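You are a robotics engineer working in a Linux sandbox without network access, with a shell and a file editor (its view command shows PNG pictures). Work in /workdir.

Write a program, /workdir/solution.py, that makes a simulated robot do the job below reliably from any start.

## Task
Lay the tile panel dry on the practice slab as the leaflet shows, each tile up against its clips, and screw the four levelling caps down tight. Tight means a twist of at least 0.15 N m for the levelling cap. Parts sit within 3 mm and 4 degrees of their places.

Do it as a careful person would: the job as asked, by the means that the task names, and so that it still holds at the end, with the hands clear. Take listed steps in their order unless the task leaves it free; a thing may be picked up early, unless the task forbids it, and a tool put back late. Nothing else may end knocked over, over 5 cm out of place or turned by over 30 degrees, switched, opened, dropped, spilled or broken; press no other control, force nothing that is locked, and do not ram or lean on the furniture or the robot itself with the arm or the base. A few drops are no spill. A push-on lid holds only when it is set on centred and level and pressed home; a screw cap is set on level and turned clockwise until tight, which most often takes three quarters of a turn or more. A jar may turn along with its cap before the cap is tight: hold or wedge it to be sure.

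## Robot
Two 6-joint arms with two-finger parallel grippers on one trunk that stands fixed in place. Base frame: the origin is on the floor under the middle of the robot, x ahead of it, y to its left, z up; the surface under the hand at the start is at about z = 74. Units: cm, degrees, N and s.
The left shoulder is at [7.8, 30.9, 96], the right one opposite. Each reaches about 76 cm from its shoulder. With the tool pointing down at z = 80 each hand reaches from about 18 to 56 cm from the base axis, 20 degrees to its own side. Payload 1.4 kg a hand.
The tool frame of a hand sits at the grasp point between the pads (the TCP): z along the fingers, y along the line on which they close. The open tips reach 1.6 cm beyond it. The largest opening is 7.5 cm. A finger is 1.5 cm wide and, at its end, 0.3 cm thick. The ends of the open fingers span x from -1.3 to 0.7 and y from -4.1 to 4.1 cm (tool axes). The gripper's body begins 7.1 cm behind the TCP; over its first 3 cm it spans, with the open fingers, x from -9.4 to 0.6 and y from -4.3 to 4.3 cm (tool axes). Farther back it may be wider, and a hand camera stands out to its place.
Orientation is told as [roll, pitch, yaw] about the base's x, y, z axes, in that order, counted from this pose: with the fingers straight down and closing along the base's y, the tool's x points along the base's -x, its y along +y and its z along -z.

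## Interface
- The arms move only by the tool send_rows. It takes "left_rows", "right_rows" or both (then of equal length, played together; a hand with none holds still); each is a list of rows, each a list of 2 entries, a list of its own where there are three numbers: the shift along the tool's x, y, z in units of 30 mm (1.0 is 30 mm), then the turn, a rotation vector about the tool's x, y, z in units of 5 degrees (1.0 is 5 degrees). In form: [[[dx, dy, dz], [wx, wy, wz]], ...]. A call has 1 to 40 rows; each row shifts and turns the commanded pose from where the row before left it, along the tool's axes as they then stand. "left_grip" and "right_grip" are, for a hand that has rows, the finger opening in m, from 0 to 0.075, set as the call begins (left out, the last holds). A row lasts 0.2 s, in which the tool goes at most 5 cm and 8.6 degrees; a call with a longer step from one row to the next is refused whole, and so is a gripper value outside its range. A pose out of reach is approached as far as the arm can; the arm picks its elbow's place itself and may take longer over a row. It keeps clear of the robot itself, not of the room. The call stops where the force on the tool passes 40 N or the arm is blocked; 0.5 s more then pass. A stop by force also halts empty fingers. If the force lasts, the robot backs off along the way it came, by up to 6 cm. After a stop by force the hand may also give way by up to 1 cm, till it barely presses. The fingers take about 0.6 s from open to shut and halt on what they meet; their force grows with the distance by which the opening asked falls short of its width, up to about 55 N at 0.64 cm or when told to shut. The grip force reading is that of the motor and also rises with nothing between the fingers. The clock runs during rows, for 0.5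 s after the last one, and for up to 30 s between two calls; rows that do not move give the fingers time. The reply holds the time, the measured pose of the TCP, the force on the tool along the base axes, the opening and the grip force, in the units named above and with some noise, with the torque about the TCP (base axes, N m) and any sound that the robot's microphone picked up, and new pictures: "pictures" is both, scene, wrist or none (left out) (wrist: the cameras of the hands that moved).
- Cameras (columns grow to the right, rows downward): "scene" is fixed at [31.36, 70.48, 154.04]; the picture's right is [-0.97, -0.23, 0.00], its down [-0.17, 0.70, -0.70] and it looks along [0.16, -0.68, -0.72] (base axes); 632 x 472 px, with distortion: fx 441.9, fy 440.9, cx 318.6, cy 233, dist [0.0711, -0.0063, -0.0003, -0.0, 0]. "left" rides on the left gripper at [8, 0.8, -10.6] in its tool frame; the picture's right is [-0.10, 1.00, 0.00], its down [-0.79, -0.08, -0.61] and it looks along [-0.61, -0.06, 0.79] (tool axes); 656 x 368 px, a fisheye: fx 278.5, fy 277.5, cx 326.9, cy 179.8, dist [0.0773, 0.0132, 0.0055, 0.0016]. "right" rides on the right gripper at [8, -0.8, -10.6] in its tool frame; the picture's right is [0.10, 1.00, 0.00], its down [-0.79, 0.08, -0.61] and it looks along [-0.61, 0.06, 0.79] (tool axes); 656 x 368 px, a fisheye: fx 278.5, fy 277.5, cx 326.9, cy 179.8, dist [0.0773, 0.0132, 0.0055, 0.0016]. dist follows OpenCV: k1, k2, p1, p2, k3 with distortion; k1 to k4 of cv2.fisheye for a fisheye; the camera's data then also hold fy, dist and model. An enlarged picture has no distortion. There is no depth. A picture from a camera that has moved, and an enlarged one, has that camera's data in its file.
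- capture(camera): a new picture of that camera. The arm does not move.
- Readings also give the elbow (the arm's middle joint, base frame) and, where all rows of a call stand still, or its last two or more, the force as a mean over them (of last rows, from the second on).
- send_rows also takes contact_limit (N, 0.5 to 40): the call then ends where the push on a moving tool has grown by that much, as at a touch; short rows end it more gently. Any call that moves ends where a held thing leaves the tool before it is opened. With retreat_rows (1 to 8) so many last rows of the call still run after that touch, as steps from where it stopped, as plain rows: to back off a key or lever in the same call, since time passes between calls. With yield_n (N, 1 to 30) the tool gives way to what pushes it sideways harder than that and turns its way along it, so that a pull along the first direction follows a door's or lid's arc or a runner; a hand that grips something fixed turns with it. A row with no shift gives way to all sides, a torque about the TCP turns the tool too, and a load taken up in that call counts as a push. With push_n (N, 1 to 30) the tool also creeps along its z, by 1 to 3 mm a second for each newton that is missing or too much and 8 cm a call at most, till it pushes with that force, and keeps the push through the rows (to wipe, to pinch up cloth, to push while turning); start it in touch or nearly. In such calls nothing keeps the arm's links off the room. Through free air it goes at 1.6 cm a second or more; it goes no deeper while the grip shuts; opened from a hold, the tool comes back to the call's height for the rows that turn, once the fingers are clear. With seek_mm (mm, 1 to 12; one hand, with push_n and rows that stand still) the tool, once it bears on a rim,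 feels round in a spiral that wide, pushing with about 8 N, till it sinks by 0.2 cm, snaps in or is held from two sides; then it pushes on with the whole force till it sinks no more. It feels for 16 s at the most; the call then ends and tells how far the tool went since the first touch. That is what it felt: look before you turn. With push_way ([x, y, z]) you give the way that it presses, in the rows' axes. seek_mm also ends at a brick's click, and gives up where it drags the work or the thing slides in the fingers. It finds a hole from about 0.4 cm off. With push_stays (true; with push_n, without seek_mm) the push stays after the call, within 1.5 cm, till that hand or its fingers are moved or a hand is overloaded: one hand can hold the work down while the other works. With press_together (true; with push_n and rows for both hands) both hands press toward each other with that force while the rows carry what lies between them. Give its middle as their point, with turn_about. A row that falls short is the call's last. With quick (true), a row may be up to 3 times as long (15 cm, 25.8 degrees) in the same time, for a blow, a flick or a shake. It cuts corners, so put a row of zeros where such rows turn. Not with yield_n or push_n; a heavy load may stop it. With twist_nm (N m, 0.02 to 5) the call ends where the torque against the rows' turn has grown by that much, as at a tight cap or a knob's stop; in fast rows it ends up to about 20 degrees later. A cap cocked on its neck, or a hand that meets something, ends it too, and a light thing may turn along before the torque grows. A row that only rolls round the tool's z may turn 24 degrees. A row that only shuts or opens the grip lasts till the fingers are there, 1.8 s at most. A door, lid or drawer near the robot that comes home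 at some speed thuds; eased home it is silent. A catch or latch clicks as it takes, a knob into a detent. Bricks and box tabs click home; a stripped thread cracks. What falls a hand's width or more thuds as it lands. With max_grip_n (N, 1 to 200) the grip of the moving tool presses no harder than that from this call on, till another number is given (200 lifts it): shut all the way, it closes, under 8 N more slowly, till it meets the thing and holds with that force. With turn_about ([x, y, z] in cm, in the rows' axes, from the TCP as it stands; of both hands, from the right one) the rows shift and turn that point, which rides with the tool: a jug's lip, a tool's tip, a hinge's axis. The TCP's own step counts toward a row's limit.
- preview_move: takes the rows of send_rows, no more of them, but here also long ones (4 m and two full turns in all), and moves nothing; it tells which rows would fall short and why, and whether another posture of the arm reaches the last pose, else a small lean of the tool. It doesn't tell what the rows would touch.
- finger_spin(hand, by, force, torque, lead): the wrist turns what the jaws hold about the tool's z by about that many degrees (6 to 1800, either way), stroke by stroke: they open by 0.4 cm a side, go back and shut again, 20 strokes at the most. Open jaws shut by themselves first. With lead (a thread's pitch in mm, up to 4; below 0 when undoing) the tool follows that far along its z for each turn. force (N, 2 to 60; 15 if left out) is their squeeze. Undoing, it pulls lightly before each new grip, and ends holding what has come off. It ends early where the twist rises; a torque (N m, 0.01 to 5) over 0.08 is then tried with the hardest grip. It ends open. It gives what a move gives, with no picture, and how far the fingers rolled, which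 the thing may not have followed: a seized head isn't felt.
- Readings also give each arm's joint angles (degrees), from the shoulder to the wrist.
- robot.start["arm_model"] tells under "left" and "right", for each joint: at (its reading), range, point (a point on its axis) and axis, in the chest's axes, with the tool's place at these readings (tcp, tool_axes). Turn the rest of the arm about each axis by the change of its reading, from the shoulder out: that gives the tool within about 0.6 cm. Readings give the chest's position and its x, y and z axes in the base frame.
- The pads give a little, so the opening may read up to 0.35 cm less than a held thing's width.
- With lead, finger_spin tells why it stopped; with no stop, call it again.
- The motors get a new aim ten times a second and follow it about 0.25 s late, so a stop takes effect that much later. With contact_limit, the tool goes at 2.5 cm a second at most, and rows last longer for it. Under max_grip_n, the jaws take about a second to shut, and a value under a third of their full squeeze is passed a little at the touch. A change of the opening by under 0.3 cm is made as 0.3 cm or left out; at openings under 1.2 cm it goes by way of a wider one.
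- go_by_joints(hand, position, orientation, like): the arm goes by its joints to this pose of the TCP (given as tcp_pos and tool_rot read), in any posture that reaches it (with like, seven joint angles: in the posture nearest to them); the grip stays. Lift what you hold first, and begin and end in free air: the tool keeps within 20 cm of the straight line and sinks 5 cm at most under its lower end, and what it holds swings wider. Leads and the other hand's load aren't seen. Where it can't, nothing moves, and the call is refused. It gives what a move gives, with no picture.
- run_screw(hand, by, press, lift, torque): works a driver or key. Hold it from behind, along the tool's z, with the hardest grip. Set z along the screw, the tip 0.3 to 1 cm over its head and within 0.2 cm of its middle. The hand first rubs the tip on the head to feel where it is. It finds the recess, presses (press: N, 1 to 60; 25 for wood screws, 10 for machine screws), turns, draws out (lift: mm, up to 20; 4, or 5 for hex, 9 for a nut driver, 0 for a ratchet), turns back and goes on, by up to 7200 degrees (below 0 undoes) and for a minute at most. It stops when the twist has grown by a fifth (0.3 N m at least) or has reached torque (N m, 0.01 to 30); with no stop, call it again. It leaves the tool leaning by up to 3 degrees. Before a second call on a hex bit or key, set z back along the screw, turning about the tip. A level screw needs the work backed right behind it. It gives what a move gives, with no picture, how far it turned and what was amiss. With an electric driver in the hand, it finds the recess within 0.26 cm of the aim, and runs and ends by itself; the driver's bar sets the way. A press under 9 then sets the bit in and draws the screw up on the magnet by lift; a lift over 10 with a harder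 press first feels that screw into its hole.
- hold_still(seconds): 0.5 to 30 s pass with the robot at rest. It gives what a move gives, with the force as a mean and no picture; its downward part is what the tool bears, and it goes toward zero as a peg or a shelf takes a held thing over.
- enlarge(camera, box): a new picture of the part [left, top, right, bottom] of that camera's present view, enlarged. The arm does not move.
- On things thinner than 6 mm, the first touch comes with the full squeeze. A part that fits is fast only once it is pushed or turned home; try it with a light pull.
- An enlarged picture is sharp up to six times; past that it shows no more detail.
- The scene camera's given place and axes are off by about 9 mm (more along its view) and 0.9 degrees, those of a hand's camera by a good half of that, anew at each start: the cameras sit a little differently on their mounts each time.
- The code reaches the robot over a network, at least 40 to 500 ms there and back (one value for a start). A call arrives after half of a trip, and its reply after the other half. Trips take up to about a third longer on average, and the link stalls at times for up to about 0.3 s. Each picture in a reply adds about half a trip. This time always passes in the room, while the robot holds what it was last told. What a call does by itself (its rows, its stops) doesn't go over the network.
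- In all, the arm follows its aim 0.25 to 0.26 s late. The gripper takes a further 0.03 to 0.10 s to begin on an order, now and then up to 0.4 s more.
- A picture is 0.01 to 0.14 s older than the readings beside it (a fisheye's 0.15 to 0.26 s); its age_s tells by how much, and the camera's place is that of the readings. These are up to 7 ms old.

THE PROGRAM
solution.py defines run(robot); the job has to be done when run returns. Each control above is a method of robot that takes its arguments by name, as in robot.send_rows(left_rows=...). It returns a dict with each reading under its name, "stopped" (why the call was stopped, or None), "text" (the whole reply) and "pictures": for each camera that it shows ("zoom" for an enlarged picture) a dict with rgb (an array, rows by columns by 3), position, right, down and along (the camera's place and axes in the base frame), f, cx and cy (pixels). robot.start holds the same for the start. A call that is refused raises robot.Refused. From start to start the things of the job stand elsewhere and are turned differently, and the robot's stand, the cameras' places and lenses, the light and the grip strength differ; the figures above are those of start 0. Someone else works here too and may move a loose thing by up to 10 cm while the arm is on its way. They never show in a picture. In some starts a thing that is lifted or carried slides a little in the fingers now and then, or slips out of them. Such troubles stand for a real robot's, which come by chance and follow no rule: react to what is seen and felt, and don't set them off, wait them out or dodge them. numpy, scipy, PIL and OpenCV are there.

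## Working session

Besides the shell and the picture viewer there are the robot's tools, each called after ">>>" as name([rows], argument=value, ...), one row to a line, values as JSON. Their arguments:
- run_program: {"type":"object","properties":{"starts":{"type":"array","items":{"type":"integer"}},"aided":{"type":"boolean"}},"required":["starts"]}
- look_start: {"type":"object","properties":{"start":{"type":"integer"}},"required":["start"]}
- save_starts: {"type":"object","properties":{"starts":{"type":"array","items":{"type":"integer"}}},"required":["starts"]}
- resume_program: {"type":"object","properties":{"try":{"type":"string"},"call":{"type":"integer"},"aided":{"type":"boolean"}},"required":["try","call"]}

Start 0 reads:
time: 0.0
left_tcp_pos: [27.62, 44.03, 95.8]
left_tool_rot: [0.0, 1.5, 0.9]
left_contact_force: [0.0, 1.0, 0.0]
left_moment: [0.02, 0.03, -0.01]
left_grip_width: 7.5
left_grasp_force: 0.0
left_joint angles: [-28.0, 6.6, 0.0, 102.9, 71.8, 90.7, -27.2]
left_elbow: [10.41, 32.41, 122.19]
right_tcp_pos: [32.44, -22.27, 96.09]
right_tool_rot: [0.9, 0.2, 0.3]
right_contact_force: [-0.3, -0.4, -0.6]
right_moment: [0.03, 0.0, 0.01]
right_grip_width: 7.5
right_grasp_force: 0.1
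right_joint angles: [13.6, 10.1, 0.0, 98.0, 71.9, 89.1, 13.3]
right_elbow: [12.39, -28.4, 122.01]
chest position: [-0.01, 0.02, 96.01]
chest axes: [[1.0, 0.0, 0.0], [0.0, 1.0, 0.0], [0.0, 0.0, 1.0]]
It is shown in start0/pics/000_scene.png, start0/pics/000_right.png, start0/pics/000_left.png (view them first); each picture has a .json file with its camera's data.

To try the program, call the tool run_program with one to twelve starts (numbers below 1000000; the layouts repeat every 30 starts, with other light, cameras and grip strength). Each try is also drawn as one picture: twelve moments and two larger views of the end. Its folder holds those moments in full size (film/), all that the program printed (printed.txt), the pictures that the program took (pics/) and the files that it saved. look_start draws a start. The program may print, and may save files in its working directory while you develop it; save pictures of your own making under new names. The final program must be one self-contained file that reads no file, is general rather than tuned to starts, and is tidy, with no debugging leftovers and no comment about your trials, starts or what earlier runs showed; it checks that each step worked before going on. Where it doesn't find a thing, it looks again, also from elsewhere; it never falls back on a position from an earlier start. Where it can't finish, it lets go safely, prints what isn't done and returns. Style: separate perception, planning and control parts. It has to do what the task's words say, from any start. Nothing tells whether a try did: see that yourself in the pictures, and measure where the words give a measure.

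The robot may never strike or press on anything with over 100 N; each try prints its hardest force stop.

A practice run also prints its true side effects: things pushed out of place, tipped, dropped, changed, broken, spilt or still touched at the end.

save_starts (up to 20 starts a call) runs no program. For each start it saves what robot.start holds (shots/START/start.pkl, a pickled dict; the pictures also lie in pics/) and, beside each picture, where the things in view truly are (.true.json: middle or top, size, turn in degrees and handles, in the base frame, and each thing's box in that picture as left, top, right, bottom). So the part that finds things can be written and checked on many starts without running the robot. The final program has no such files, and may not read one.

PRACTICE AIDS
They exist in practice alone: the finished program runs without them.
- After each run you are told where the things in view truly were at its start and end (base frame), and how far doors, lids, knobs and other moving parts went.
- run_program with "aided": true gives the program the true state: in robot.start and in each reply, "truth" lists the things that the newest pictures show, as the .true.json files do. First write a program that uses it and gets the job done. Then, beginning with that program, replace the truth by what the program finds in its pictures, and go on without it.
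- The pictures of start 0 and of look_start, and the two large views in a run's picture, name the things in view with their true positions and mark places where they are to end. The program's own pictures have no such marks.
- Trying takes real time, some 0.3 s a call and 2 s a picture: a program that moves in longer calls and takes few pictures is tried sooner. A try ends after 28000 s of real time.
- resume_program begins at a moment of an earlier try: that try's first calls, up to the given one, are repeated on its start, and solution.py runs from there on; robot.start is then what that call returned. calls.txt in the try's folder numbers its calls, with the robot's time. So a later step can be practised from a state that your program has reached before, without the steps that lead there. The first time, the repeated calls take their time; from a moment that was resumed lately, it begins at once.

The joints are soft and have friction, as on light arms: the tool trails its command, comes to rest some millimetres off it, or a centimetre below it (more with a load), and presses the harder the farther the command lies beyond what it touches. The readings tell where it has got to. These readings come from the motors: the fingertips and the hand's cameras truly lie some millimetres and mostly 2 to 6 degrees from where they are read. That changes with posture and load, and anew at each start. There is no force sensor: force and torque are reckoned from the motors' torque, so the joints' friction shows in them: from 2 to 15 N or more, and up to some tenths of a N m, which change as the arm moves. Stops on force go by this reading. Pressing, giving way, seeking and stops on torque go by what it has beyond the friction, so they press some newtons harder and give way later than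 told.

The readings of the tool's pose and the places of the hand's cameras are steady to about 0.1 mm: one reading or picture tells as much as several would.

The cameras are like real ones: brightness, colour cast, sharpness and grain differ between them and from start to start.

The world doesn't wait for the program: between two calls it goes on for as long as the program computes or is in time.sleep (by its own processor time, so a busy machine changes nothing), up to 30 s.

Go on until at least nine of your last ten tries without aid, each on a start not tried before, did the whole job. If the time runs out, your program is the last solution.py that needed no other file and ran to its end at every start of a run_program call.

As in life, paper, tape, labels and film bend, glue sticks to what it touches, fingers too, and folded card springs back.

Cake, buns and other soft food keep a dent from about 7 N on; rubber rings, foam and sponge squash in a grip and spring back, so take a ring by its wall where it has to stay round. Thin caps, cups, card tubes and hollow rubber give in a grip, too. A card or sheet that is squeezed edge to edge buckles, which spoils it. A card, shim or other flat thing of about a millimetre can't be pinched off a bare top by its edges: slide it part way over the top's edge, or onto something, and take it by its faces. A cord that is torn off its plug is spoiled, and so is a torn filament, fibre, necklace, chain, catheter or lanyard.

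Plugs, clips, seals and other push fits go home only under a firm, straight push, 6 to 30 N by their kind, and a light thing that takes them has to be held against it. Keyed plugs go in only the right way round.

```bash
cd /workdir; ls -laR . | head -50; for f in start0/pics/*.json; do echo $f; cat $f; echo; done; nproc; free -g; python3 -V
```

```text
.:
total 16
drwxr-xr-x  4 agent agent 4096 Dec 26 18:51 .
drwxr-xr-x 22 root  root  4096 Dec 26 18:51 ..
drwxr-xr-x  2 agent agent 4096 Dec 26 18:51 pics
drwxr-xr-x  3 agent agent 4096 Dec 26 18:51 start0

./pics:
total 8
drwxr-xr-x 2 agent agent 4096 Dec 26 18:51 .
drwxr-xr-x 4 agent agent 4096 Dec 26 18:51 ..

./start0:
total 12
drwxr-xr-x 3 agent agent 4096 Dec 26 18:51 .
drwxr-xr-x 4 agent agent 4096 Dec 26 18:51 ..
drwxr-xr-x 2 agent agent 4096 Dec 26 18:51 pics

./start0/pics:
total 1060
drwxr-xr-x 2 agent agent   4096 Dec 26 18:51 .
drwxr-xr-x 3 agent agent   4096 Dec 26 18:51 ..
-rw-r--r-- 1 agent agent    273 Jan  1  1970 000_left.json
-rw-r--r-- 1 agent agent 326014 Jan  1  1970 000_left.png
-rw-r--r-- 1 agent agent    271 Jan  1  1970 000_right.json
-rw-r--r-- 1 agent agent 324159 Jan  1  1970 000_right.png
-rw-r--r-- 1 agent agent    272 Jan  1  1970 000_scene.json
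-rw-r--r-- 1 agent agent 405531 Jan  1  1970 000_scene.png
start0/pics/000_left.json
{"position": [19.98, 44.69, 106.64], "right": [0.0827, 0.9966, -0.0044], "down": [0.8039, -0.0641, 0.5913], "along": [0.5889, -0.0525, -0.8064], "f": 278.5, "cx": 326.9, "cy": 179.8, "fy": 277.5, "dist": [0.0773, 0.0132, 0.0055, 0.0016], "model": "fisheye", "age_s": 0.152}
start0/pics/000_right.json
{"position": [24.56, -23.33, 106.73], "right": [-0.1036, 0.9945, 0.0133], "down": [0.7886, 0.074, 0.6105], "along": [0.6062, 0.0737, -0.7919], "f": 278.5, "cx": 326.9, "cy": 179.8, "fy": 277.5, "dist": [0.0773, 0.0132, 0.0055, 0.0016], "model": "fisheye", "age_s": 0.163}
start0/pics/000_scene.json
{"position": [31.36, 70.48, 154.04], "right": [-0.9732, -0.2301, 0.0], "down": [-0.1652, 0.6988, -0.696], "along": [0.1601, -0.6773, -0.718], "f": 441.9, "cx": 318.6, "cy": 233.0, "fy": 440.9, "dist": [0.0711, -0.0063, -0.0003, -0.0, 0], "model": "radial", "age_s": 0.044}
2
               total        used        free      shared  buff/cache   available
Mem:               3           0           3           0           0           3
Swap:              0           0           0
Python 3.13.15
```

View /workdir/start0/pics/000_scene.png

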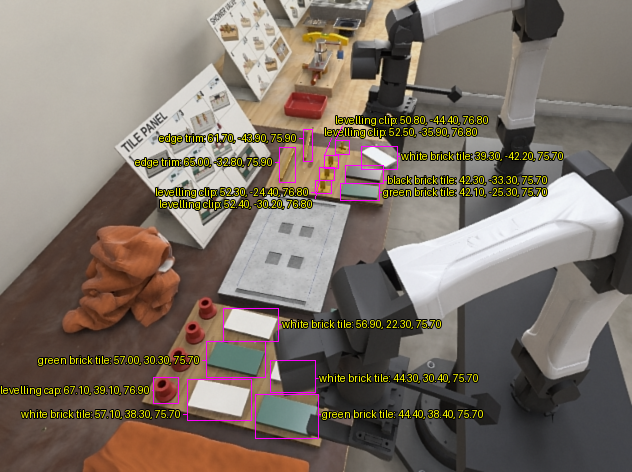

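View /workdir/start0/pics/000_right.png

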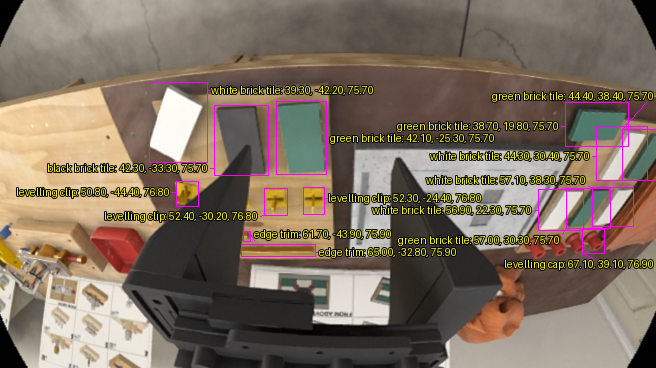

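View /workdir/start0/pics/000_left.png

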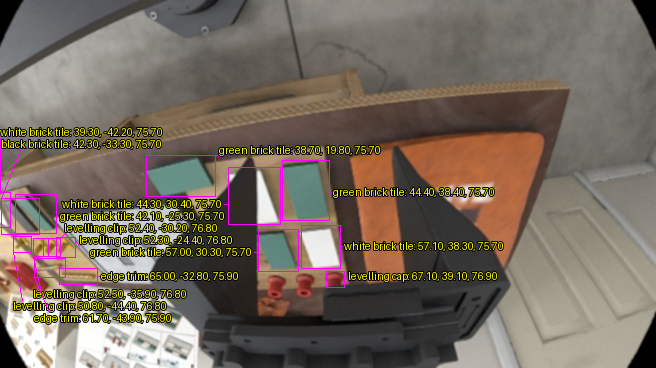

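>>> save_starts(starts=[0,1,2,3,4,5,6,7,8,9,10,11,12,13,14,15,16,17,18,19])

```text
shots/0: start.pkl, pics/000_scene.true.json, pics/000_right.true.json, pics/000_left.true.json
shots/1: start.pkl, pics/000_scene.true.json, pics/000_right.true.json, pics/000_left.true.json
shots/2: start.pkl, pics/000_scene.true.json, pics/000_right.true.json, pics/000_left.true.json
shots/3: start.pkl, pics/000_scene.true.json, pics/000_right.true.json, pics/000_left.true.json
shots/4: start.pkl, pics/000_scene.true.json, pics/000_right.true.json, pics/000_left.true.json
shots/5: start.pkl, pics/000_scene.true.json, pics/000_right.true.json, pics/000_left.true.json
shots/6: start.pkl, pics/000_scene.true.json, pics/000_right.true.json, pics/000_left.true.json
shots/7: start.pkl, pics/000_scene.true.json, pics/000_right.true.json, pics/000_left.true.json
shots/8: start.pkl, pics/000_scene.true.json, pics/000_right.true.json, pics/000_left.true.json
shots/9: start.pkl, pics/000_scene.true.json, pics/000_right.true.json, pics/000_left.true.json
shots/10: start.pkl, pics/000_scene.true.json, pics/000_right.true.json, pics/000_left.true.json
shots/11: start.pkl, pics/000_scene.true.json, pics/000_right.true.json, pics/000_left.true.json
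shots/12: start.pkl, pics/000_scene.true.json, pics/000_right.true.json, pics/000_left.true.json
shots/13: start.pkl, pics/000_scene.true.json, pics/000_right.true.json, pics/000_left.true.json
shots/14: start.pkl, pics/000_scene.true.json, pics/000_right.true.json, pics/000_left.true.json
shots/15: start.pkl, pics/000_scene.true.json, pics/000_right.true.json, pics/000_left.true.json
shots/16: start.pkl, pics/000_scene.true.json, pics/000_right.true.json, pics/000_left.true.json
shots/17: start.pkl, pics/000_scene.true.json, pics/000_right.true.json, pics/000_left.true.json
shots/18: start.pkl, pics/000_scene.true.json, pics/000_right.true.json, pics/000_left.true.json
shots/19: start.pkl, pics/000_scene.true.json, pics/000_right.true.json, pics/000_left.true.json
```

```bash
cd /workdir; ls -R shots | head -40; cat shots/0/pics/*scene*.true.json; python3 -c "
import pickle
d=pickle.load(open('shots/0/start.pkl','rb'))
for k,v in d.items():
    if k=='pictures':
        for c,p in v.items(): print(c,{a:(b if a!='rgb' else b.shape) for a,b in p.items()})
    else: print(k,':',v)
"
```

```text
shots:
0
1
10
11
12
13
14
15
16
17
18
19
2
3
4
5
6
7
8
9

shots/0:
pics
start.pkl

shots/0/pics:
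000_left.json
000_left.png
000_left.true.json
000_right.json
000_right.png
000_right.true.json
000_scene.json
000_scene.png
000_scene.true.json

shots/1:
pics
start.pkl
{"time_s": 0.0, "things": [{"name": "black brick tile", "centre": [42.3, -33.3, 75.7], "size": [10.0, 5.0, 1.0], "yaw": -1.0, "tilt": 0, "foot_top_z": [75.2, 76.2], "box": [345, 165, 383, 183]}, {"name": "white brick tile", "centre": [44.3, 30.4, 75.7], "size": [10.0, 5.0, 1.0], "yaw": -1.0, "tilt": 0, "foot_top_z": [75.2, 76.2], "box": [270, 360, 315, 392]}, {"name": "white brick tile", "centre": [57.1, 38.3, 75.7], "size": [10.0, 5.0, 1.0], "yaw": 1.0, "tilt": 0, "foot_top_z": [75.2, 76.2], "box": [187, 379, 251, 420]}, {"name": "white brick tile", "centre": [39.3, -42.2, 75.7], "size": [10.0, 5.0, 1.0], "yaw": -36.0, "tilt": 0, "foot_top_z": [75.2, 76.2], "box": [361, 146, 397, 169]}, {"name": "green brick tile", "centre": [44.4, 38.4, 75.7], "size": [10.0, 5.0, 1.0], "yaw": -1.0, "tilt": 0, "foot_top_z": [75.2, 76.2], "box": [255, 394, 318, 438]}, {"name": "green brick tile", "centre": [38.7, 19.8, 75.7], "size": [10.0, 5.0, 1.0], "yaw": -86.0, "tilt": 0, "foot_top_z": [75.2, 76.2]}, {"name": "white brick tile", "centre": [56.9, 22.3, 75.7], "size": [10.0, 5.0, 1.0], "yaw": -3.0, "tilt": 0, "foot_top_z": [75.2, 76.2], "box": [223, 308, 278, 341]}, {"name": "green brick tile", "centre": [57.0, 30.3, 75.7], "size": [10.0, 5.0, 1.0], "yaw": -1.0, "tilt": 0, "foot_top_z": [75.2, 76.2], "box": [206, 341, 265, 377]}, {"name": "green brick tile", "centre": [42.1, -25.3, 75.7], "size": [10.0, 5.0, 1.0], "yaw": 3.0, "tilt": 0, "foot_top_z": [75.2, 76.2], "box": [340, 183, 379, 200]}, {"name": "levelling clip", "centre": [52.3, -24.4, 76.8], "size": [3.6, 3.0, 3.2], "yaw": 1.0, "tilt": 0, "foot_top_z": [75.2, 78.4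], "box": [315, 180, 331, 193]}, {"name": "levelling clip", "centre": [52.4, -30.2, 76.8], "size": [3.6, 3.0, 3.2], "yaw": 1.0, "tilt": 0, "foot_top_z": [75.2, 78.4], "box": [319, 167, 334, 180]}, {"name": "levelling clip", "centre": [52.5, -35.9, 76.8], "size": [3.6, 3.0, 3.2], "yaw": 1.0, "tilt": 0, "foot_top_z": [75.2, 78.4], "box": [324, 155, 338, 168]}, {"name": "levelling clip", "centre": [50.8, -44.4, 76.8], "size": [3.6, 3.0, 3.2], "yaw": 74.0, "tilt": 0, "foot_top_z": [75.2, 78.4], "box": [335, 140, 349, 154]}, {"name": "edge trim", "centre": [61.7, -43.9, 75.9], "size": [1.0, 15.7, 1.3], "yaw": -173.0, "tilt": 0, "foot_top_z": [75.2, 76.5], "box": [303, 129, 312, 161]}, {"name": "edge trim", "centre": [65.0, -32.8, 75.9], "size": [1.0, 15.7, 1.3], "yaw": 1.0, "tilt": 0, "foot_top_z": [75.2, 76.5], "box": [279, 147, 295, 182]}, {"name": "levelling cap", "centre": [67.1, 39.1, 76.9], "size": [3.7, 3.7, 3.4], "yaw": -91.0, "tilt": 0, "foot_top_z": [75.2, 78.6], "box": [153, 377, 178, 403]}]}stopped : None
text : time: 0.0
left_tcp_pos: [27.62, 44.03, 95.8]
left_tool_rot: [0.0, 1.5, 0.9]
left_contact_force: [0.0, 1.0, 0.0]
left_moment: [0.02, 0.03, -0.01]
left_grip_width: 7.5
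left_grasp_force: 0.0
left_joint angles: [-28.0, 6.6, 0.0, 102.9, 71.8, 90.7, -27.2]
left_elbow: [10.41, 32.41, 122.19]
right_tcp_pos: [32.44, -22.27, 96.09]
right_tool_rot: [0.9, 0.2, 0.3]
right_contact_force: [-0.3, -0.4, -0.6]
right_moment: [0.03, 0.0, 0.01]
right_grip_width: 7.5
right_grasp_force: 0.1
right_joint angles: [13.6, 10.1, 0.0, 98.0, 71.9, 89.1, 13.3]
right_elbow: [12.39, -28.4, 122.01]
chest position: [-0.01, 0.02, 96.01]
chest axes: [[1.0, 0.0, 0.0], [0.0, 1.0, 0.0], [0.0, 0.0, 1.0]]
time : 0.0
left_tcp_pos : [27.62, 44.03, 95.8]
left_tool_rot : [0.0, 1.5, 0.9]
left_contact_force : [0.0, 1.0, 0.0]
left_moment : [0.02, 0.03, -0.01]
left_grip_width : 7.5
left_grasp_force : 0.0
left_joint angles : [-28.0, 6.6, 0.0, 102.9, 71.8, 90.7, -27.2]
left_elbow : [10.41, 32.41, 122.19]
right_tcp_pos : [32.44, -22.27, 96.09]
right_tool_rot : [0.9, 0.2, 0.3]
right_contact_force : [-0.3, -0.4, -0.6]
right_moment : [0.03, 0.0, 0.01]
right_grip_width : 7.5
right_grasp_force : 0.1
right_joint angles : [13.6, 10.1, 0.0, 98.0, 71.9, 89.1, 13.3]
right_elbow : [12.39, -28.4, 122.01]
chest position : [-0.01, 0.02, 96.01]
chest axes : [[1.0, 0.0, 0.0], [0.0, 1.0, 0.0], [0.0, 0.0, 1.0]]
scene {'position': array([ 31.36,  70.48, 154.04]), 'right': array([-0.9732, -0.2301,  0.    ]), 'down': array([-0.1652,  0.6988, -0.696 ]), 'along': array([ 0.1601, -0.6773, -0.718 ]), 'f': 441.9, 'cx': 318.6, 'cy': 233.0, 'fy': 440.9, 'dist': array([ 0.0711, -0.0063, -0.0003, -0.    ,  0.    ]), 'model': 'radial', 'age_s': 0.044, 'rgb': (472, 632, 3)}
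right {'position': array([ 24.56, -23.33, 106.73]), 'right': array([-0.1036,  0.9945,  0.0133]), 'down': array([0.7886, 0.074 , 0.6105]), 'along': array([ 0.6062,  0.0737, -0.7919]), 'f': 278.5, 'cx': 326.9, 'cy': 179.8, 'fy': 277.5, 'dist': array([0.0773, 0.0132, 0.0055, 0.0016]), 'model': 'fisheye', 'age_s': 0.163, 'rgb': (368, 656, 3)}
left {'position': array([ 19.98,  44.69, 106.64]), 'right': array([ 0.0827,  0.9966, -0.0044]), 'down': array([ 0.8039, -0.0641,  0.5913]), 'along': array([ 0.5889, -0.0525, -0.8064]), 'f': 278.5, 'cx': 326.9, 'cy': 179.8, 'fy': 277.5, 'dist': array([0.0773, 0.0132, 0.0055, 0.0016]), 'model': 'fisheye', 'age_s': 0.152, 'rgb': (368, 656, 3)}
arm_model : {'left': {'at': [-28.04, 6.58, 0.0, 102.89, 71.83, 90.68, -27.18], 'range': [[-148.0, 173.0], [-88.0, 118.0], [0.0, 0.0], [2.0, 175.0], [-88.0, 88.0], [2.0, 178.0], [-118.0, 118.0]], 'point': [[6.0, 30.0, -4.09], [7.77, 30.94, 0.0], [7.77, 30.94, 0.0], [10.44, 32.36, 26.23], [32.59, 44.16, 23.72], [35.93, 45.94, 16.23], [32.35, 44.08, 12.79]], 'axis': [[0.0, 0.0, -1.0], [-0.4701, 0.8826, 0.0], [0.0, 0.0, 0.0], [-0.4701, 0.8826, 0.0], [-0.4701, 0.8826, 0.0], [0.8824, 0.47, -0.0227], [0.0256, 0.0002, 0.9997]], 'slides': [False, False, False, False, False, False, False], 'tcp': [27.62, 44.02, -0.19], 'tool_axes': [[-0.9996, -0.015, 0.0256], [-0.015, 0.9999, 0.0002], [-0.0256, -0.0002, -0.9997]]}, 'right': {'at': [13.64, 10.07, 0.0, 98.01, 71.88, 89.13, 13.29], 'range': [[-148.0, 173.0], [-88.0, 118.0], [0.0, 0.0], [2.0, 175.0], [-88.0, 88.0], [2.0, 178.0], [-118.0, 118.0]], 'point': [[6.0, -30.0, -4.09], [7.94, -29.53, 0.0], [7.94, -29.53, 0.0], [12.43, -28.44, 25.99], [36.87, -22.51, 24.09], [40.72, -21.58, 16.7], [36.87, -22.45, 13.16]], 'axis': [[0.0, 0.0, 1.0], [-0.2358, 0.9718, 0.0], [0.0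, 0.0, 0.0], [-0.2358, 0.9718, 0.0], [-0.2358, 0.9718, 0.0], [-0.9718, -0.2358, -0.0007], [-0.0029, 0.015, -0.9999]], 'slides': [False, False, False, False, False, False, False], 'tcp': [32.43, -22.28, 0.08], 'tool_axes': [[-1.0, -0.0061, 0.0028], [-0.006, 0.9999, 0.015], [-0.0029, 0.015, -0.9999]]}}
```

>>> save_starts(starts=[20,21,22,23,24,25,26,27,28,29])

```text
shots/20: start.pkl, pics/000_scene.true.json, pics/000_right.true.json, pics/000_left.true.json
shots/21: start.pkl, pics/000_scene.true.json, pics/000_right.true.json, pics/000_left.true.json
shots/22: start.pkl, pics/000_scene.true.json, pics/000_right.true.json, pics/000_left.true.json
shots/23: start.pkl, pics/000_scene.true.json, pics/000_right.true.json, pics/000_left.true.json
shots/24: start.pkl, pics/000_scene.true.json, pics/000_right.true.json, pics/000_left.true.json
shots/25: start.pkl, pics/000_scene.true.json, pics/000_right.true.json, pics/000_left.true.json
shots/26: start.pkl, pics/000_scene.true.json, pics/000_right.true.json, pics/000_left.true.json
shots/27: start.pkl, pics/000_scene.true.json, pics/000_right.true.json, pics/000_left.true.json
shots/28: start.pkl, pics/000_scene.true.json, pics/000_right.true.json, pics/000_left.true.json
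shots/29: start.pkl, pics/000_scene.true.json, pics/000_right.true.json, pics/000_left.true.json
```

```bash
cd /workdir; mkdir -p dev/view; cat > dev/montage.py <<'E'
import sys, cv2, numpy as np
def montage(files, out, cols=3, scale=1.0):
    ims=[cv2.imread(f) if isinstance(f,str) else f for f in files]
    ims=[cv2.resize(i,None,fx=scale,fy=scale,interpolation=cv2.INTER_AREA if scale<1 else cv2.INTER_CUBIC) for i in ims]
    h=max(i.shape[0] for i in ims); w=max(i.shape[1] for i in ims)
    rows=(len(ims)+cols-1)//cols
    M=np.zeros((rows*h,cols*w,3),np.uint8)
    for k,i in enumerate(ims):
        M[k//cols*h:k//cols*h+i.shape[0],k%cols*w:k%cols*w+i.shape[1]]=i
    cv2.imwrite(out,M)
if __name__=='__main__':
    montage(sys.argv[4:],sys.argv[1],int(sys.argv[2]),float(sys.argv[3]))
E
python3 dev/montage.py dev/view/m.png 3 1 shots/{0,1,2,3,4,5,6,7,8}/pics/000_scene.png; python3 -c "import cv2,scipy,numpy;print(cv2.__version__,scipy.__version__,numpy.__version__)"; pip list 2>/dev/null
```

```text
4.12.0 1.16.1 2.3.5
```

View /workdir/dev/view/m.png

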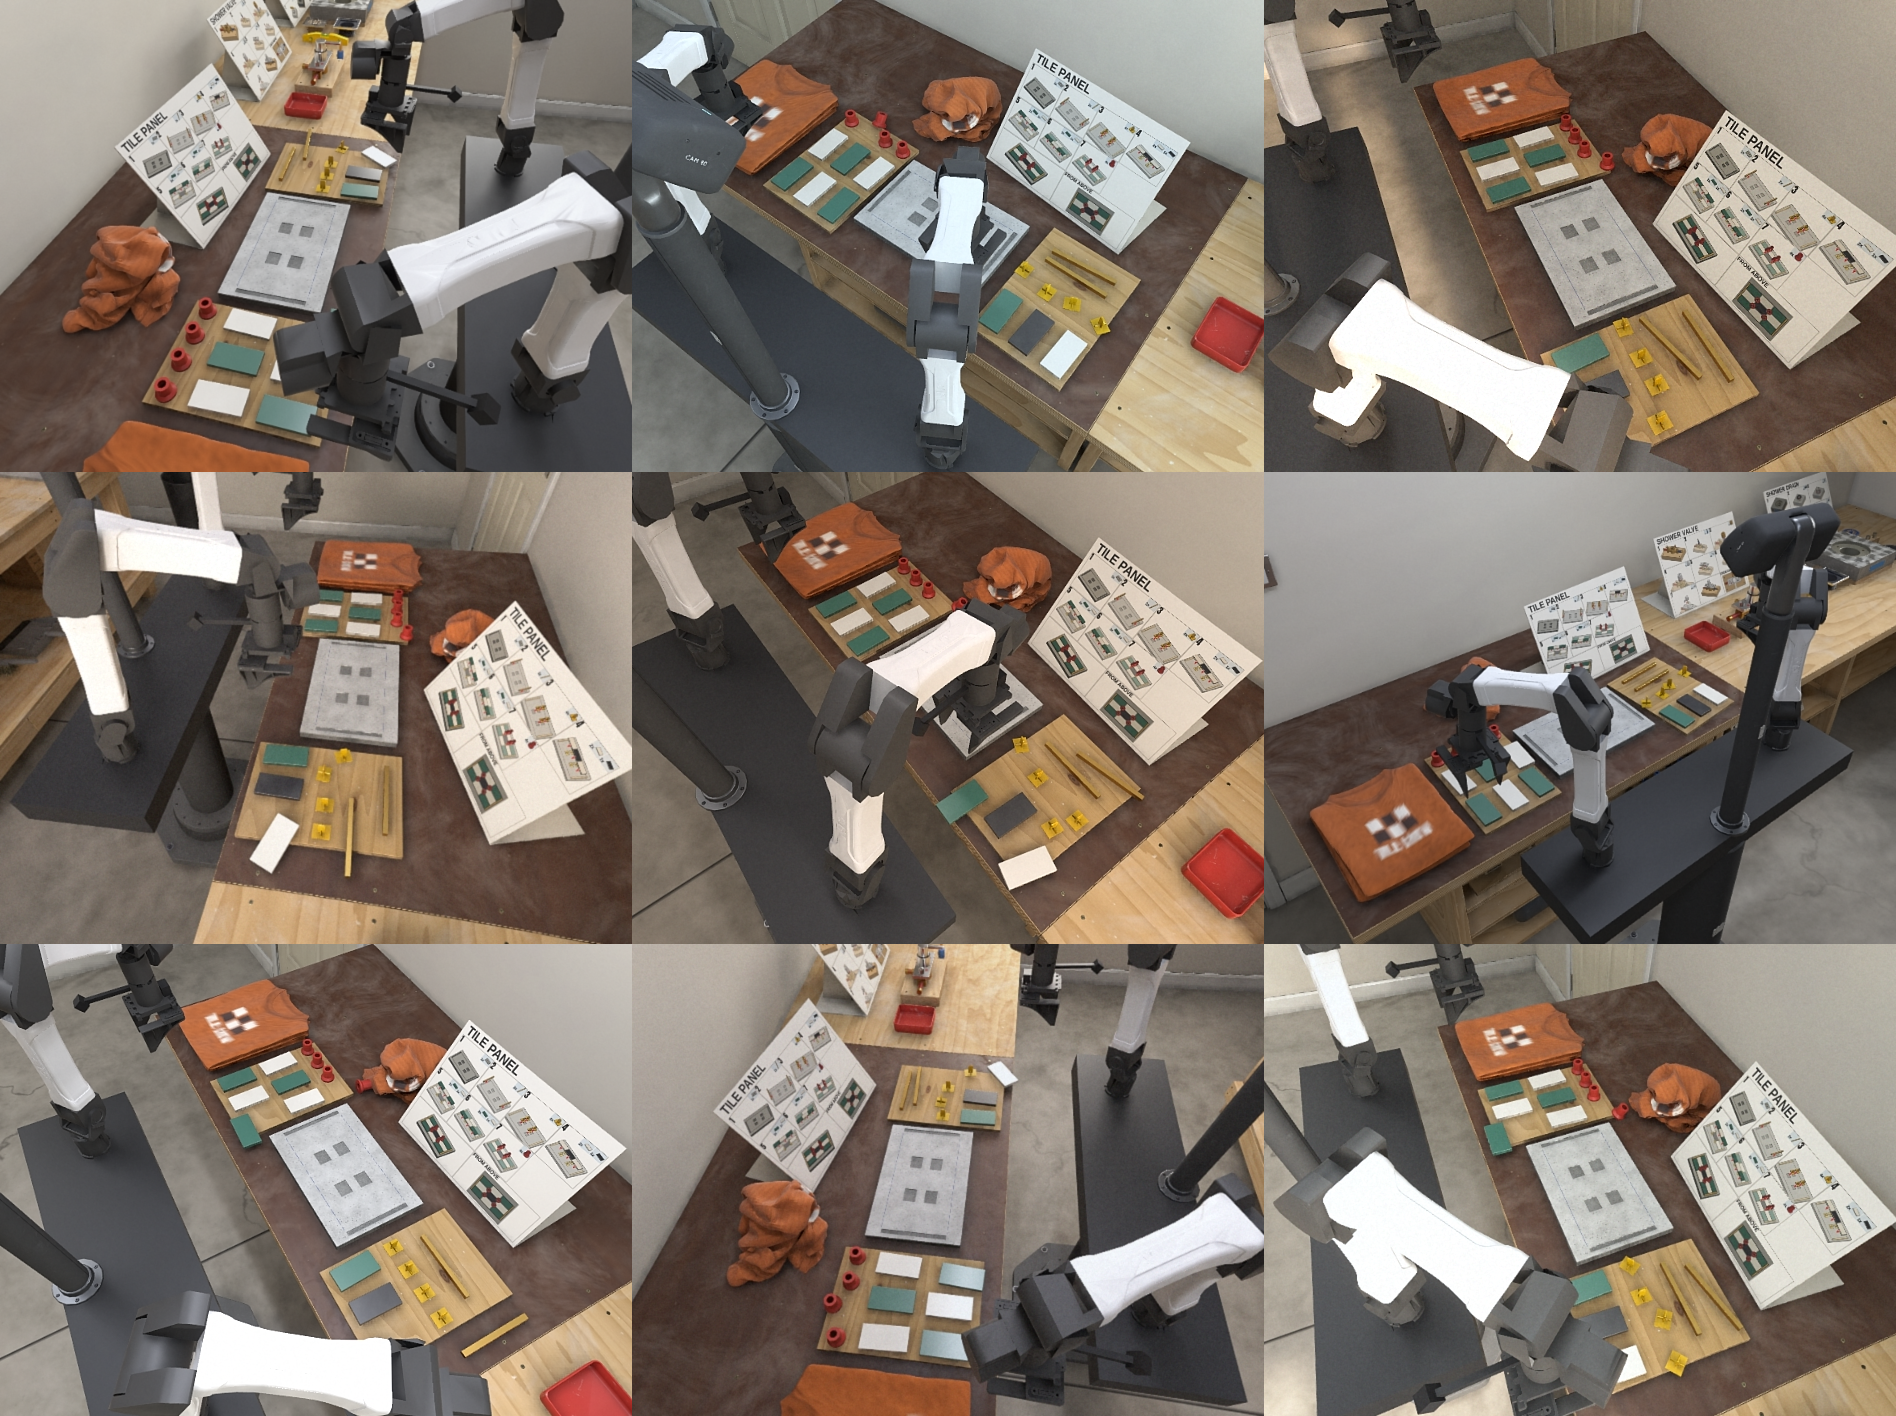

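```bash
cd /workdir; cat > solution.py <<'E'
def run(robot):
    for box in ([385,105,632,375],[440,110,560,200],[500,150,632,250],[390,170,500,260],[440,200,560,290],[520,220,632,310],[440,260,560,360],[245,175,415,330],[340,295,495,420],[190,105,360,215]):
        r=robot.enlarge(camera='scene',box=box)
        p=r['pictures']['zoom']
        print({k:(v if k!='rgb' else v.shape) for k,v in p.items()}, r.get('time'))
    print(r)
E
```

```text
(no output)
```

>>> run_program(starts=[2], aided=true)

```text
start 2: the program ran to its end; ended at 3 s after 10 calls; force stops 0; side effects: none; picture: runs/003_start2/film.png
truly, at the start (base frame, cm): black brick tile middle [42.2, -37.2, 75.7], turned -2.0 degrees; white brick tile middle [44.3, 26.0, 75.7], turned 0.0 degrees; white brick tile middle [57.0, 34.0, 75.7], turned 2.0 degrees; white brick tile middle [37.6, -47.6, 75.7], turned 131.0 degrees; green brick tile middle [44.3, 34.0, 75.7], turned 0.0 degrees; green brick tile middle [44.3, 18.0, 75.7], turned 2.0 degrees; white brick tile middle [57.0, 18.0, 75.7], turned -2.0 degrees; green brick tile middle [57.0, 26.0, 75.7], turned 0.0 degrees; green brick tile middle [42.2, -29.2, 75.7], turned 2.0 degrees; levelling clip middle [52.3, -27.3, 76.8], turned 84.0 degrees; levelling clip middle [52.4, -34.3, 76.8], turned 0.0 degrees; levelling clip middle [52.4, -40.1, 76.8], turned 0.0 degrees; levelling clip middle [49.5, -46.1, 76.8], turned -180.0 degrees; edge trim middle [58.2, -34.7, 75.9], turned -166.0 degrees; edge trim middle [64.9, -37.2, 75.9], turned 0.0 degrees; levelling cap middle [67.0, 35.0, 76.9], turned -90.0 degrees
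truly, at the end (base frame, cm): black brick tile middle [42.2, -37.2, 75.7], turned -2.0 degrees; white brick tile middle [44.3, 26.0, 75.7], turned 0.0 degrees; white brick tile middle [57.0, 34.0, 75.7], turned 2.0 degrees; white brick tile middle [37.6, -47.6, 75.7], turned 131.0 degrees; green brick tile middle [44.3, 34.0, 75.7], turned 0.0 degrees; green brick tile middle [44.3, 18.0, 75.7], turned 2.0 degrees; white brick tile middle [57.0, 18.0, 75.7], turned -2.0 degrees; green brick tile middle [57.0, 26.0, 75.7], turned 0.0 degrees; green brick tile middle [42.2, -29.2, 75.7], turned 2.0 degrees; levelling clip middle [52.3, -27.3, 76.8], turned 84.0 degrees; levelling clip middle [52.4, -34.3, 76.8], turned 0.0 degrees; levelling clip middle [52.4, -40.1, 76.8], turned 0.0 degrees; levelling clip middle [49.5, -46.1, 76.8], turned -180.0 degrees; edge trim middle [58.2, -34.7, 75.9], turned -166.0 degrees; edge trim middle [64.9, -37.2, 75.9], turned 0.0 degrees; levelling cap middle [67.0, 35.0, 76.9], turned -90.0 degrees
ile', 'centre': [57.0, 26.0, 75.7], 'size': [10.0, 5.0, 1.0], 'yaw': 0.0, 'tilt': 0, 'foot_top_z': [75.2, 76.2]}, {'name': 'green brick tile', 'centre': [42.2, -29.2, 75.7], 'size': [10.0, 5.0, 1.0], 'yaw': 2.0, 'tilt': 0, 'foot_top_z': [75.2, 76.2]}, {'name': 'levelling clip', 'centre': [52.3, -27.3, 76.8], 'size': [3.6, 3.0, 3.2], 'yaw': 84.0, 'tilt': 0, 'foot_top_z': [75.2, 78.4]}, {'name': 'levelling clip', 'centre': [52.4, -34.3, 76.8], 'size': [3.6, 3.0, 3.2], 'yaw': 0.0, 'tilt': 0, 'foot_top_z': [75.2, 78.4]}, {'name': 'levelling clip', 'centre': [52.4, -40.1, 76.8], 'size': [3.6, 3.0, 3.2], 'yaw': 0.0, 'tilt': 0, 'foot_top_z': [75.2, 78.4]}, {'name': 'levelling clip', 'centre': [49.5, -46.1, 76.8], 'size': [3.6, 3.0, 3.2], 'yaw':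 -180.0, 'tilt': 0, 'foot_top_z': [75.2, 78.4]}, {'name': 'edge trim', 'centre': [58.2, -34.7, 75.9], 'size': [1.0, 15.7, 1.3], 'yaw': -166.0, 'tilt': 0, 'foot_top_z': [75.2, 76.5]}, {'name': 'edge trim', 'centre': [64.9, -37.2, 75.9], 'size': [1.0, 15.7, 1.3], 'yaw': 0.0, 'tilt': 0, 'foot_top_z': [75.2, 76.5]}, {'name': 'levelling cap', 'centre': [67.0, 35.0, 76.9], 'size': [3.7, 3.7, 3.4], 'yaw': -90.0, 'tilt': 0, 'foot_top_z': [75.2, 78.6]}], 'pictures': {'zoom': {'position': array([ 23.76, -70.  , 163.85]), 'right': array([ 0.9097, -0.4153,  0.    ]), 'down': array([-0.3192, -0.6991, -0.6398]), 'along': array([ 0.2657,  0.582 , -0.7685]), 'f': 1876.6, 'cx': 477.5, 'cy': 507.7, 'age_s': 0.033, 'rgb': array([[[131,  72,  43],
        [128,  70,  38],
        [133,  71,  42],
        ...,
        [ 68,  52,  43],
        [ 70,  55,  47],
        [ 69,  54,  48]],

       [[123,  63,  35],
        [125,  66,  35],
        [129,  69,  40],
        ...,
        [ 70,  55,  46],
        [ 73,  58,  48],
        [ 70,  59,  47]],

       [[128,  66,  37],
        [129,  67,  37],
        [127,  66,  37],
        ...,
        [ 73,  57,  47],
        [ 68,  52,  43],
        [ 67,  55,  44]],

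       ...,

       [[ 77,  69,  59],
        [ 78,  70,  61],
        [ 73,  64,  57],
        ...,
        [171, 167, 157],
        [169, 165, 155],
        [164, 161, 153]],

       [[ 74,  66,  55],
        [ 77,  70,  60],
        [ 78,  70,  60],
        ...,
        [169, 165, 156],
        [163, 160, 151],
        [162, 160, 152]],

       [[ 73,  65,  58],
        [ 75,  67,  60],
        [ 80,  70,  59],
        ...,
        [168, 163, 155],
        [165, 158, 150],
        [167, 159, 152]]], shape=(472, 632, 3), dtype=uint8)}}}
```

```bash
cd /workdir; ls -R runs/003_start2; cat runs/003_start2/calls.txt; head -c 3000 runs/003_start2/printed.txt; P=runs/003_start2/pics; python3 dev/montage.py dev/view/m.png 3 1 $(ls $P/*zoom.png | head -7)
```

```text
runs/003_start2:
calls.txt
film
film.png
pics
printed.txt
solution.py

runs/003_start2/film:
00_0s.png
01_0s.png
02_0s.png
03_0s.png
04_0s.png
05_0s.png
06_3s.png
07_3s.png
08_3s.png
09_3s.png
10_3s.png
11_3s.png

runs/003_start2/pics:
000_left.json
000_left.png
000_right.json
000_right.png
000_scene.json
000_scene.png
001_zoom.json
001_zoom.png
002_zoom.json
002_zoom.png
003_zoom.json
003_zoom.png
004_zoom.json
004_zoom.png
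005_zoom.json
005_zoom.png
006_zoom.json
006_zoom.png
007_zoom.json
007_zoom.png
008_zoom.json
008_zoom.png
009_zoom.json
009_zoom.png
010_zoom.json
010_zoom.png
1 0.1 s enlarge
2 0.5 s enlarge
3 0.8 s enlarge
4 1.0 s enlarge
5 1.3 s enlarge
6 1.6 s enlarge
7 1.9 s enlarge
8 2.1 s enlarge
9 2.4 s enlarge
10 2.7 s enlarge
{'position': array([ 23.76, -70.  , 163.85]), 'right': array([ 0.9097, -0.4153,  0.    ]), 'down': array([-0.3192, -0.6991, -0.6398]), 'along': array([ 0.2657,  0.582 , -0.7685]), 'f': 883.8, 'cx': 75.9, 'cy': 224.0, 'age_s': 0.037, 'rgb': (472, 632, 3)} None
{'position': array([ 23.76, -70.  , 163.85]), 'right': array([ 0.9097, -0.4153,  0.    ]), 'down': array([-0.3192, -0.6991, -0.6398]), 'along': array([ 0.2657,  0.582 , -0.7685]), 'f': 2650.4, 'cx': -627.0, 'cy': 643.6, 'age_s': 0.018, 'rgb': (472, 632, 3)} None
{'position': array([ 23.76, -70.  , 163.85]), 'right': array([ 0.9097, -0.4153,  0.    ]), 'down': array([-0.3192, -0.6991, -0.6398]), 'along': array([ 0.2657,  0.582 , -0.7685]), 'f': 2396.3, 'cx': -839.3, 'cy': 391.6, 'age_s': 0.046, 'rgb': (472, 632, 3)} None
{'position': array([ 23.76, -70.  , 163.85]), 'right': array([ 0.9097, -0.4153,  0.    ]), 'down': array([-0.3192, -0.6991, -0.6398]), 'along': array([ 0.2657,  0.582 , -0.7685]), 'f': 2641.0, 'cx': -342.8, 'cy': 330.5, 'age_s': 0.04, 'rgb': (472, 632, 3)} None
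{'position': array([ 23.76, -70.  , 163.85]), 'right': array([ 0.9097, -0.4153,  0.    ]), 'down': array([-0.3192, -0.6991, -0.6398]), 'along': array([ 0.2657,  0.582 , -0.7685]), 'f': 2648.1, 'cx': -627.6, 'cy': 173.2, 'age_s': 0.031, 'rgb': (472, 632, 3)} None
{'position': array([ 23.76, -70.  , 163.85]), 'right': array([ 0.9097, -0.4153,  0.    ]), 'down': array([-0.3192, -0.6991, -0.6398]), 'along': array([ 0.2657,  0.582 , -0.7685]), 'f': 2667.1, 'cx': -1021.4, 'cy': 68.1, 'age_s': 0.035, 'rgb': (472, 632, 3)} None
{'position': array([ 23.76, -70.  , 163.85]), 'right': array([ 0.9097, -0.4153,  0.    ]), 'down': array([-0.3192, -0.6991, -0.6398]), 'along': array([ 0.2657,  0.582 , -0.7685]), 'f': 2386.7, 'cx': -533.4, 'cy': -126.7, 'age_s': 0.05, 'rgb': (472, 632, 3)} None
{'position': array([ 23.76, -70.  , 163.85]), 'right': array([ 0.9097, -0.4153,  0.    ]), 'down': array([-0.3192, -0.6991, -0.6398]), 'along': array([ 0.2657,  0.582 , -0.7685]), 'f': 1532.8, 'cx': 281.3, 'cy': 176.9, 'age_s': 0.031, 'rgb': (472, 632, 3)} None
{'position': array([ 23.76, -70.  , 163.85]), 'right': array([ 0.9097, -0.4153,  0.    ]), 'down': array([-0.3192, -0.6991, -0.6398]), 'along': array([ 0.2657,  0.582 , -0.7685]), 'f': 1914.8, 'cx': -57.0, 'cy': -234.3, 'age_s': 0.042, 'rgb': (472, 632, 3)} None
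{'position': array([ 23.76, -70.  , 163.85]), 'right': array([ 0.9097, -0.4153,  0.    ]), 'down': array([-0.3192, -0.6991, -0.6398]), 'along': array([ 0.2657,  0.582 , -0.7685]), 'f': 1876.6, 'cx': 477.5, 'cy': 507.7, 'age_s': 0.033, 'rgb': (472, 632, 3)} None
{'stopped': None, 'text': '3.73 times; it has an f, cx and cy of its own', '3.73 times; it has an f, cx and cy of its own': '', 'truth': [{'name': 'black brick tile', 'centre': [42.2, -37.2, 75.7], 'size': [10.0, 5.0, 1.0], 'yaw': -2.0, 'tilt': 0, 'foot_top_z': [75.2, 76.2]}, {'name': 'white brick tile', 'centre': [44.3, 26.0, 75.7], 'size': [10.0, 5.0, 1.0], 'yaw': 0.0, 't
```

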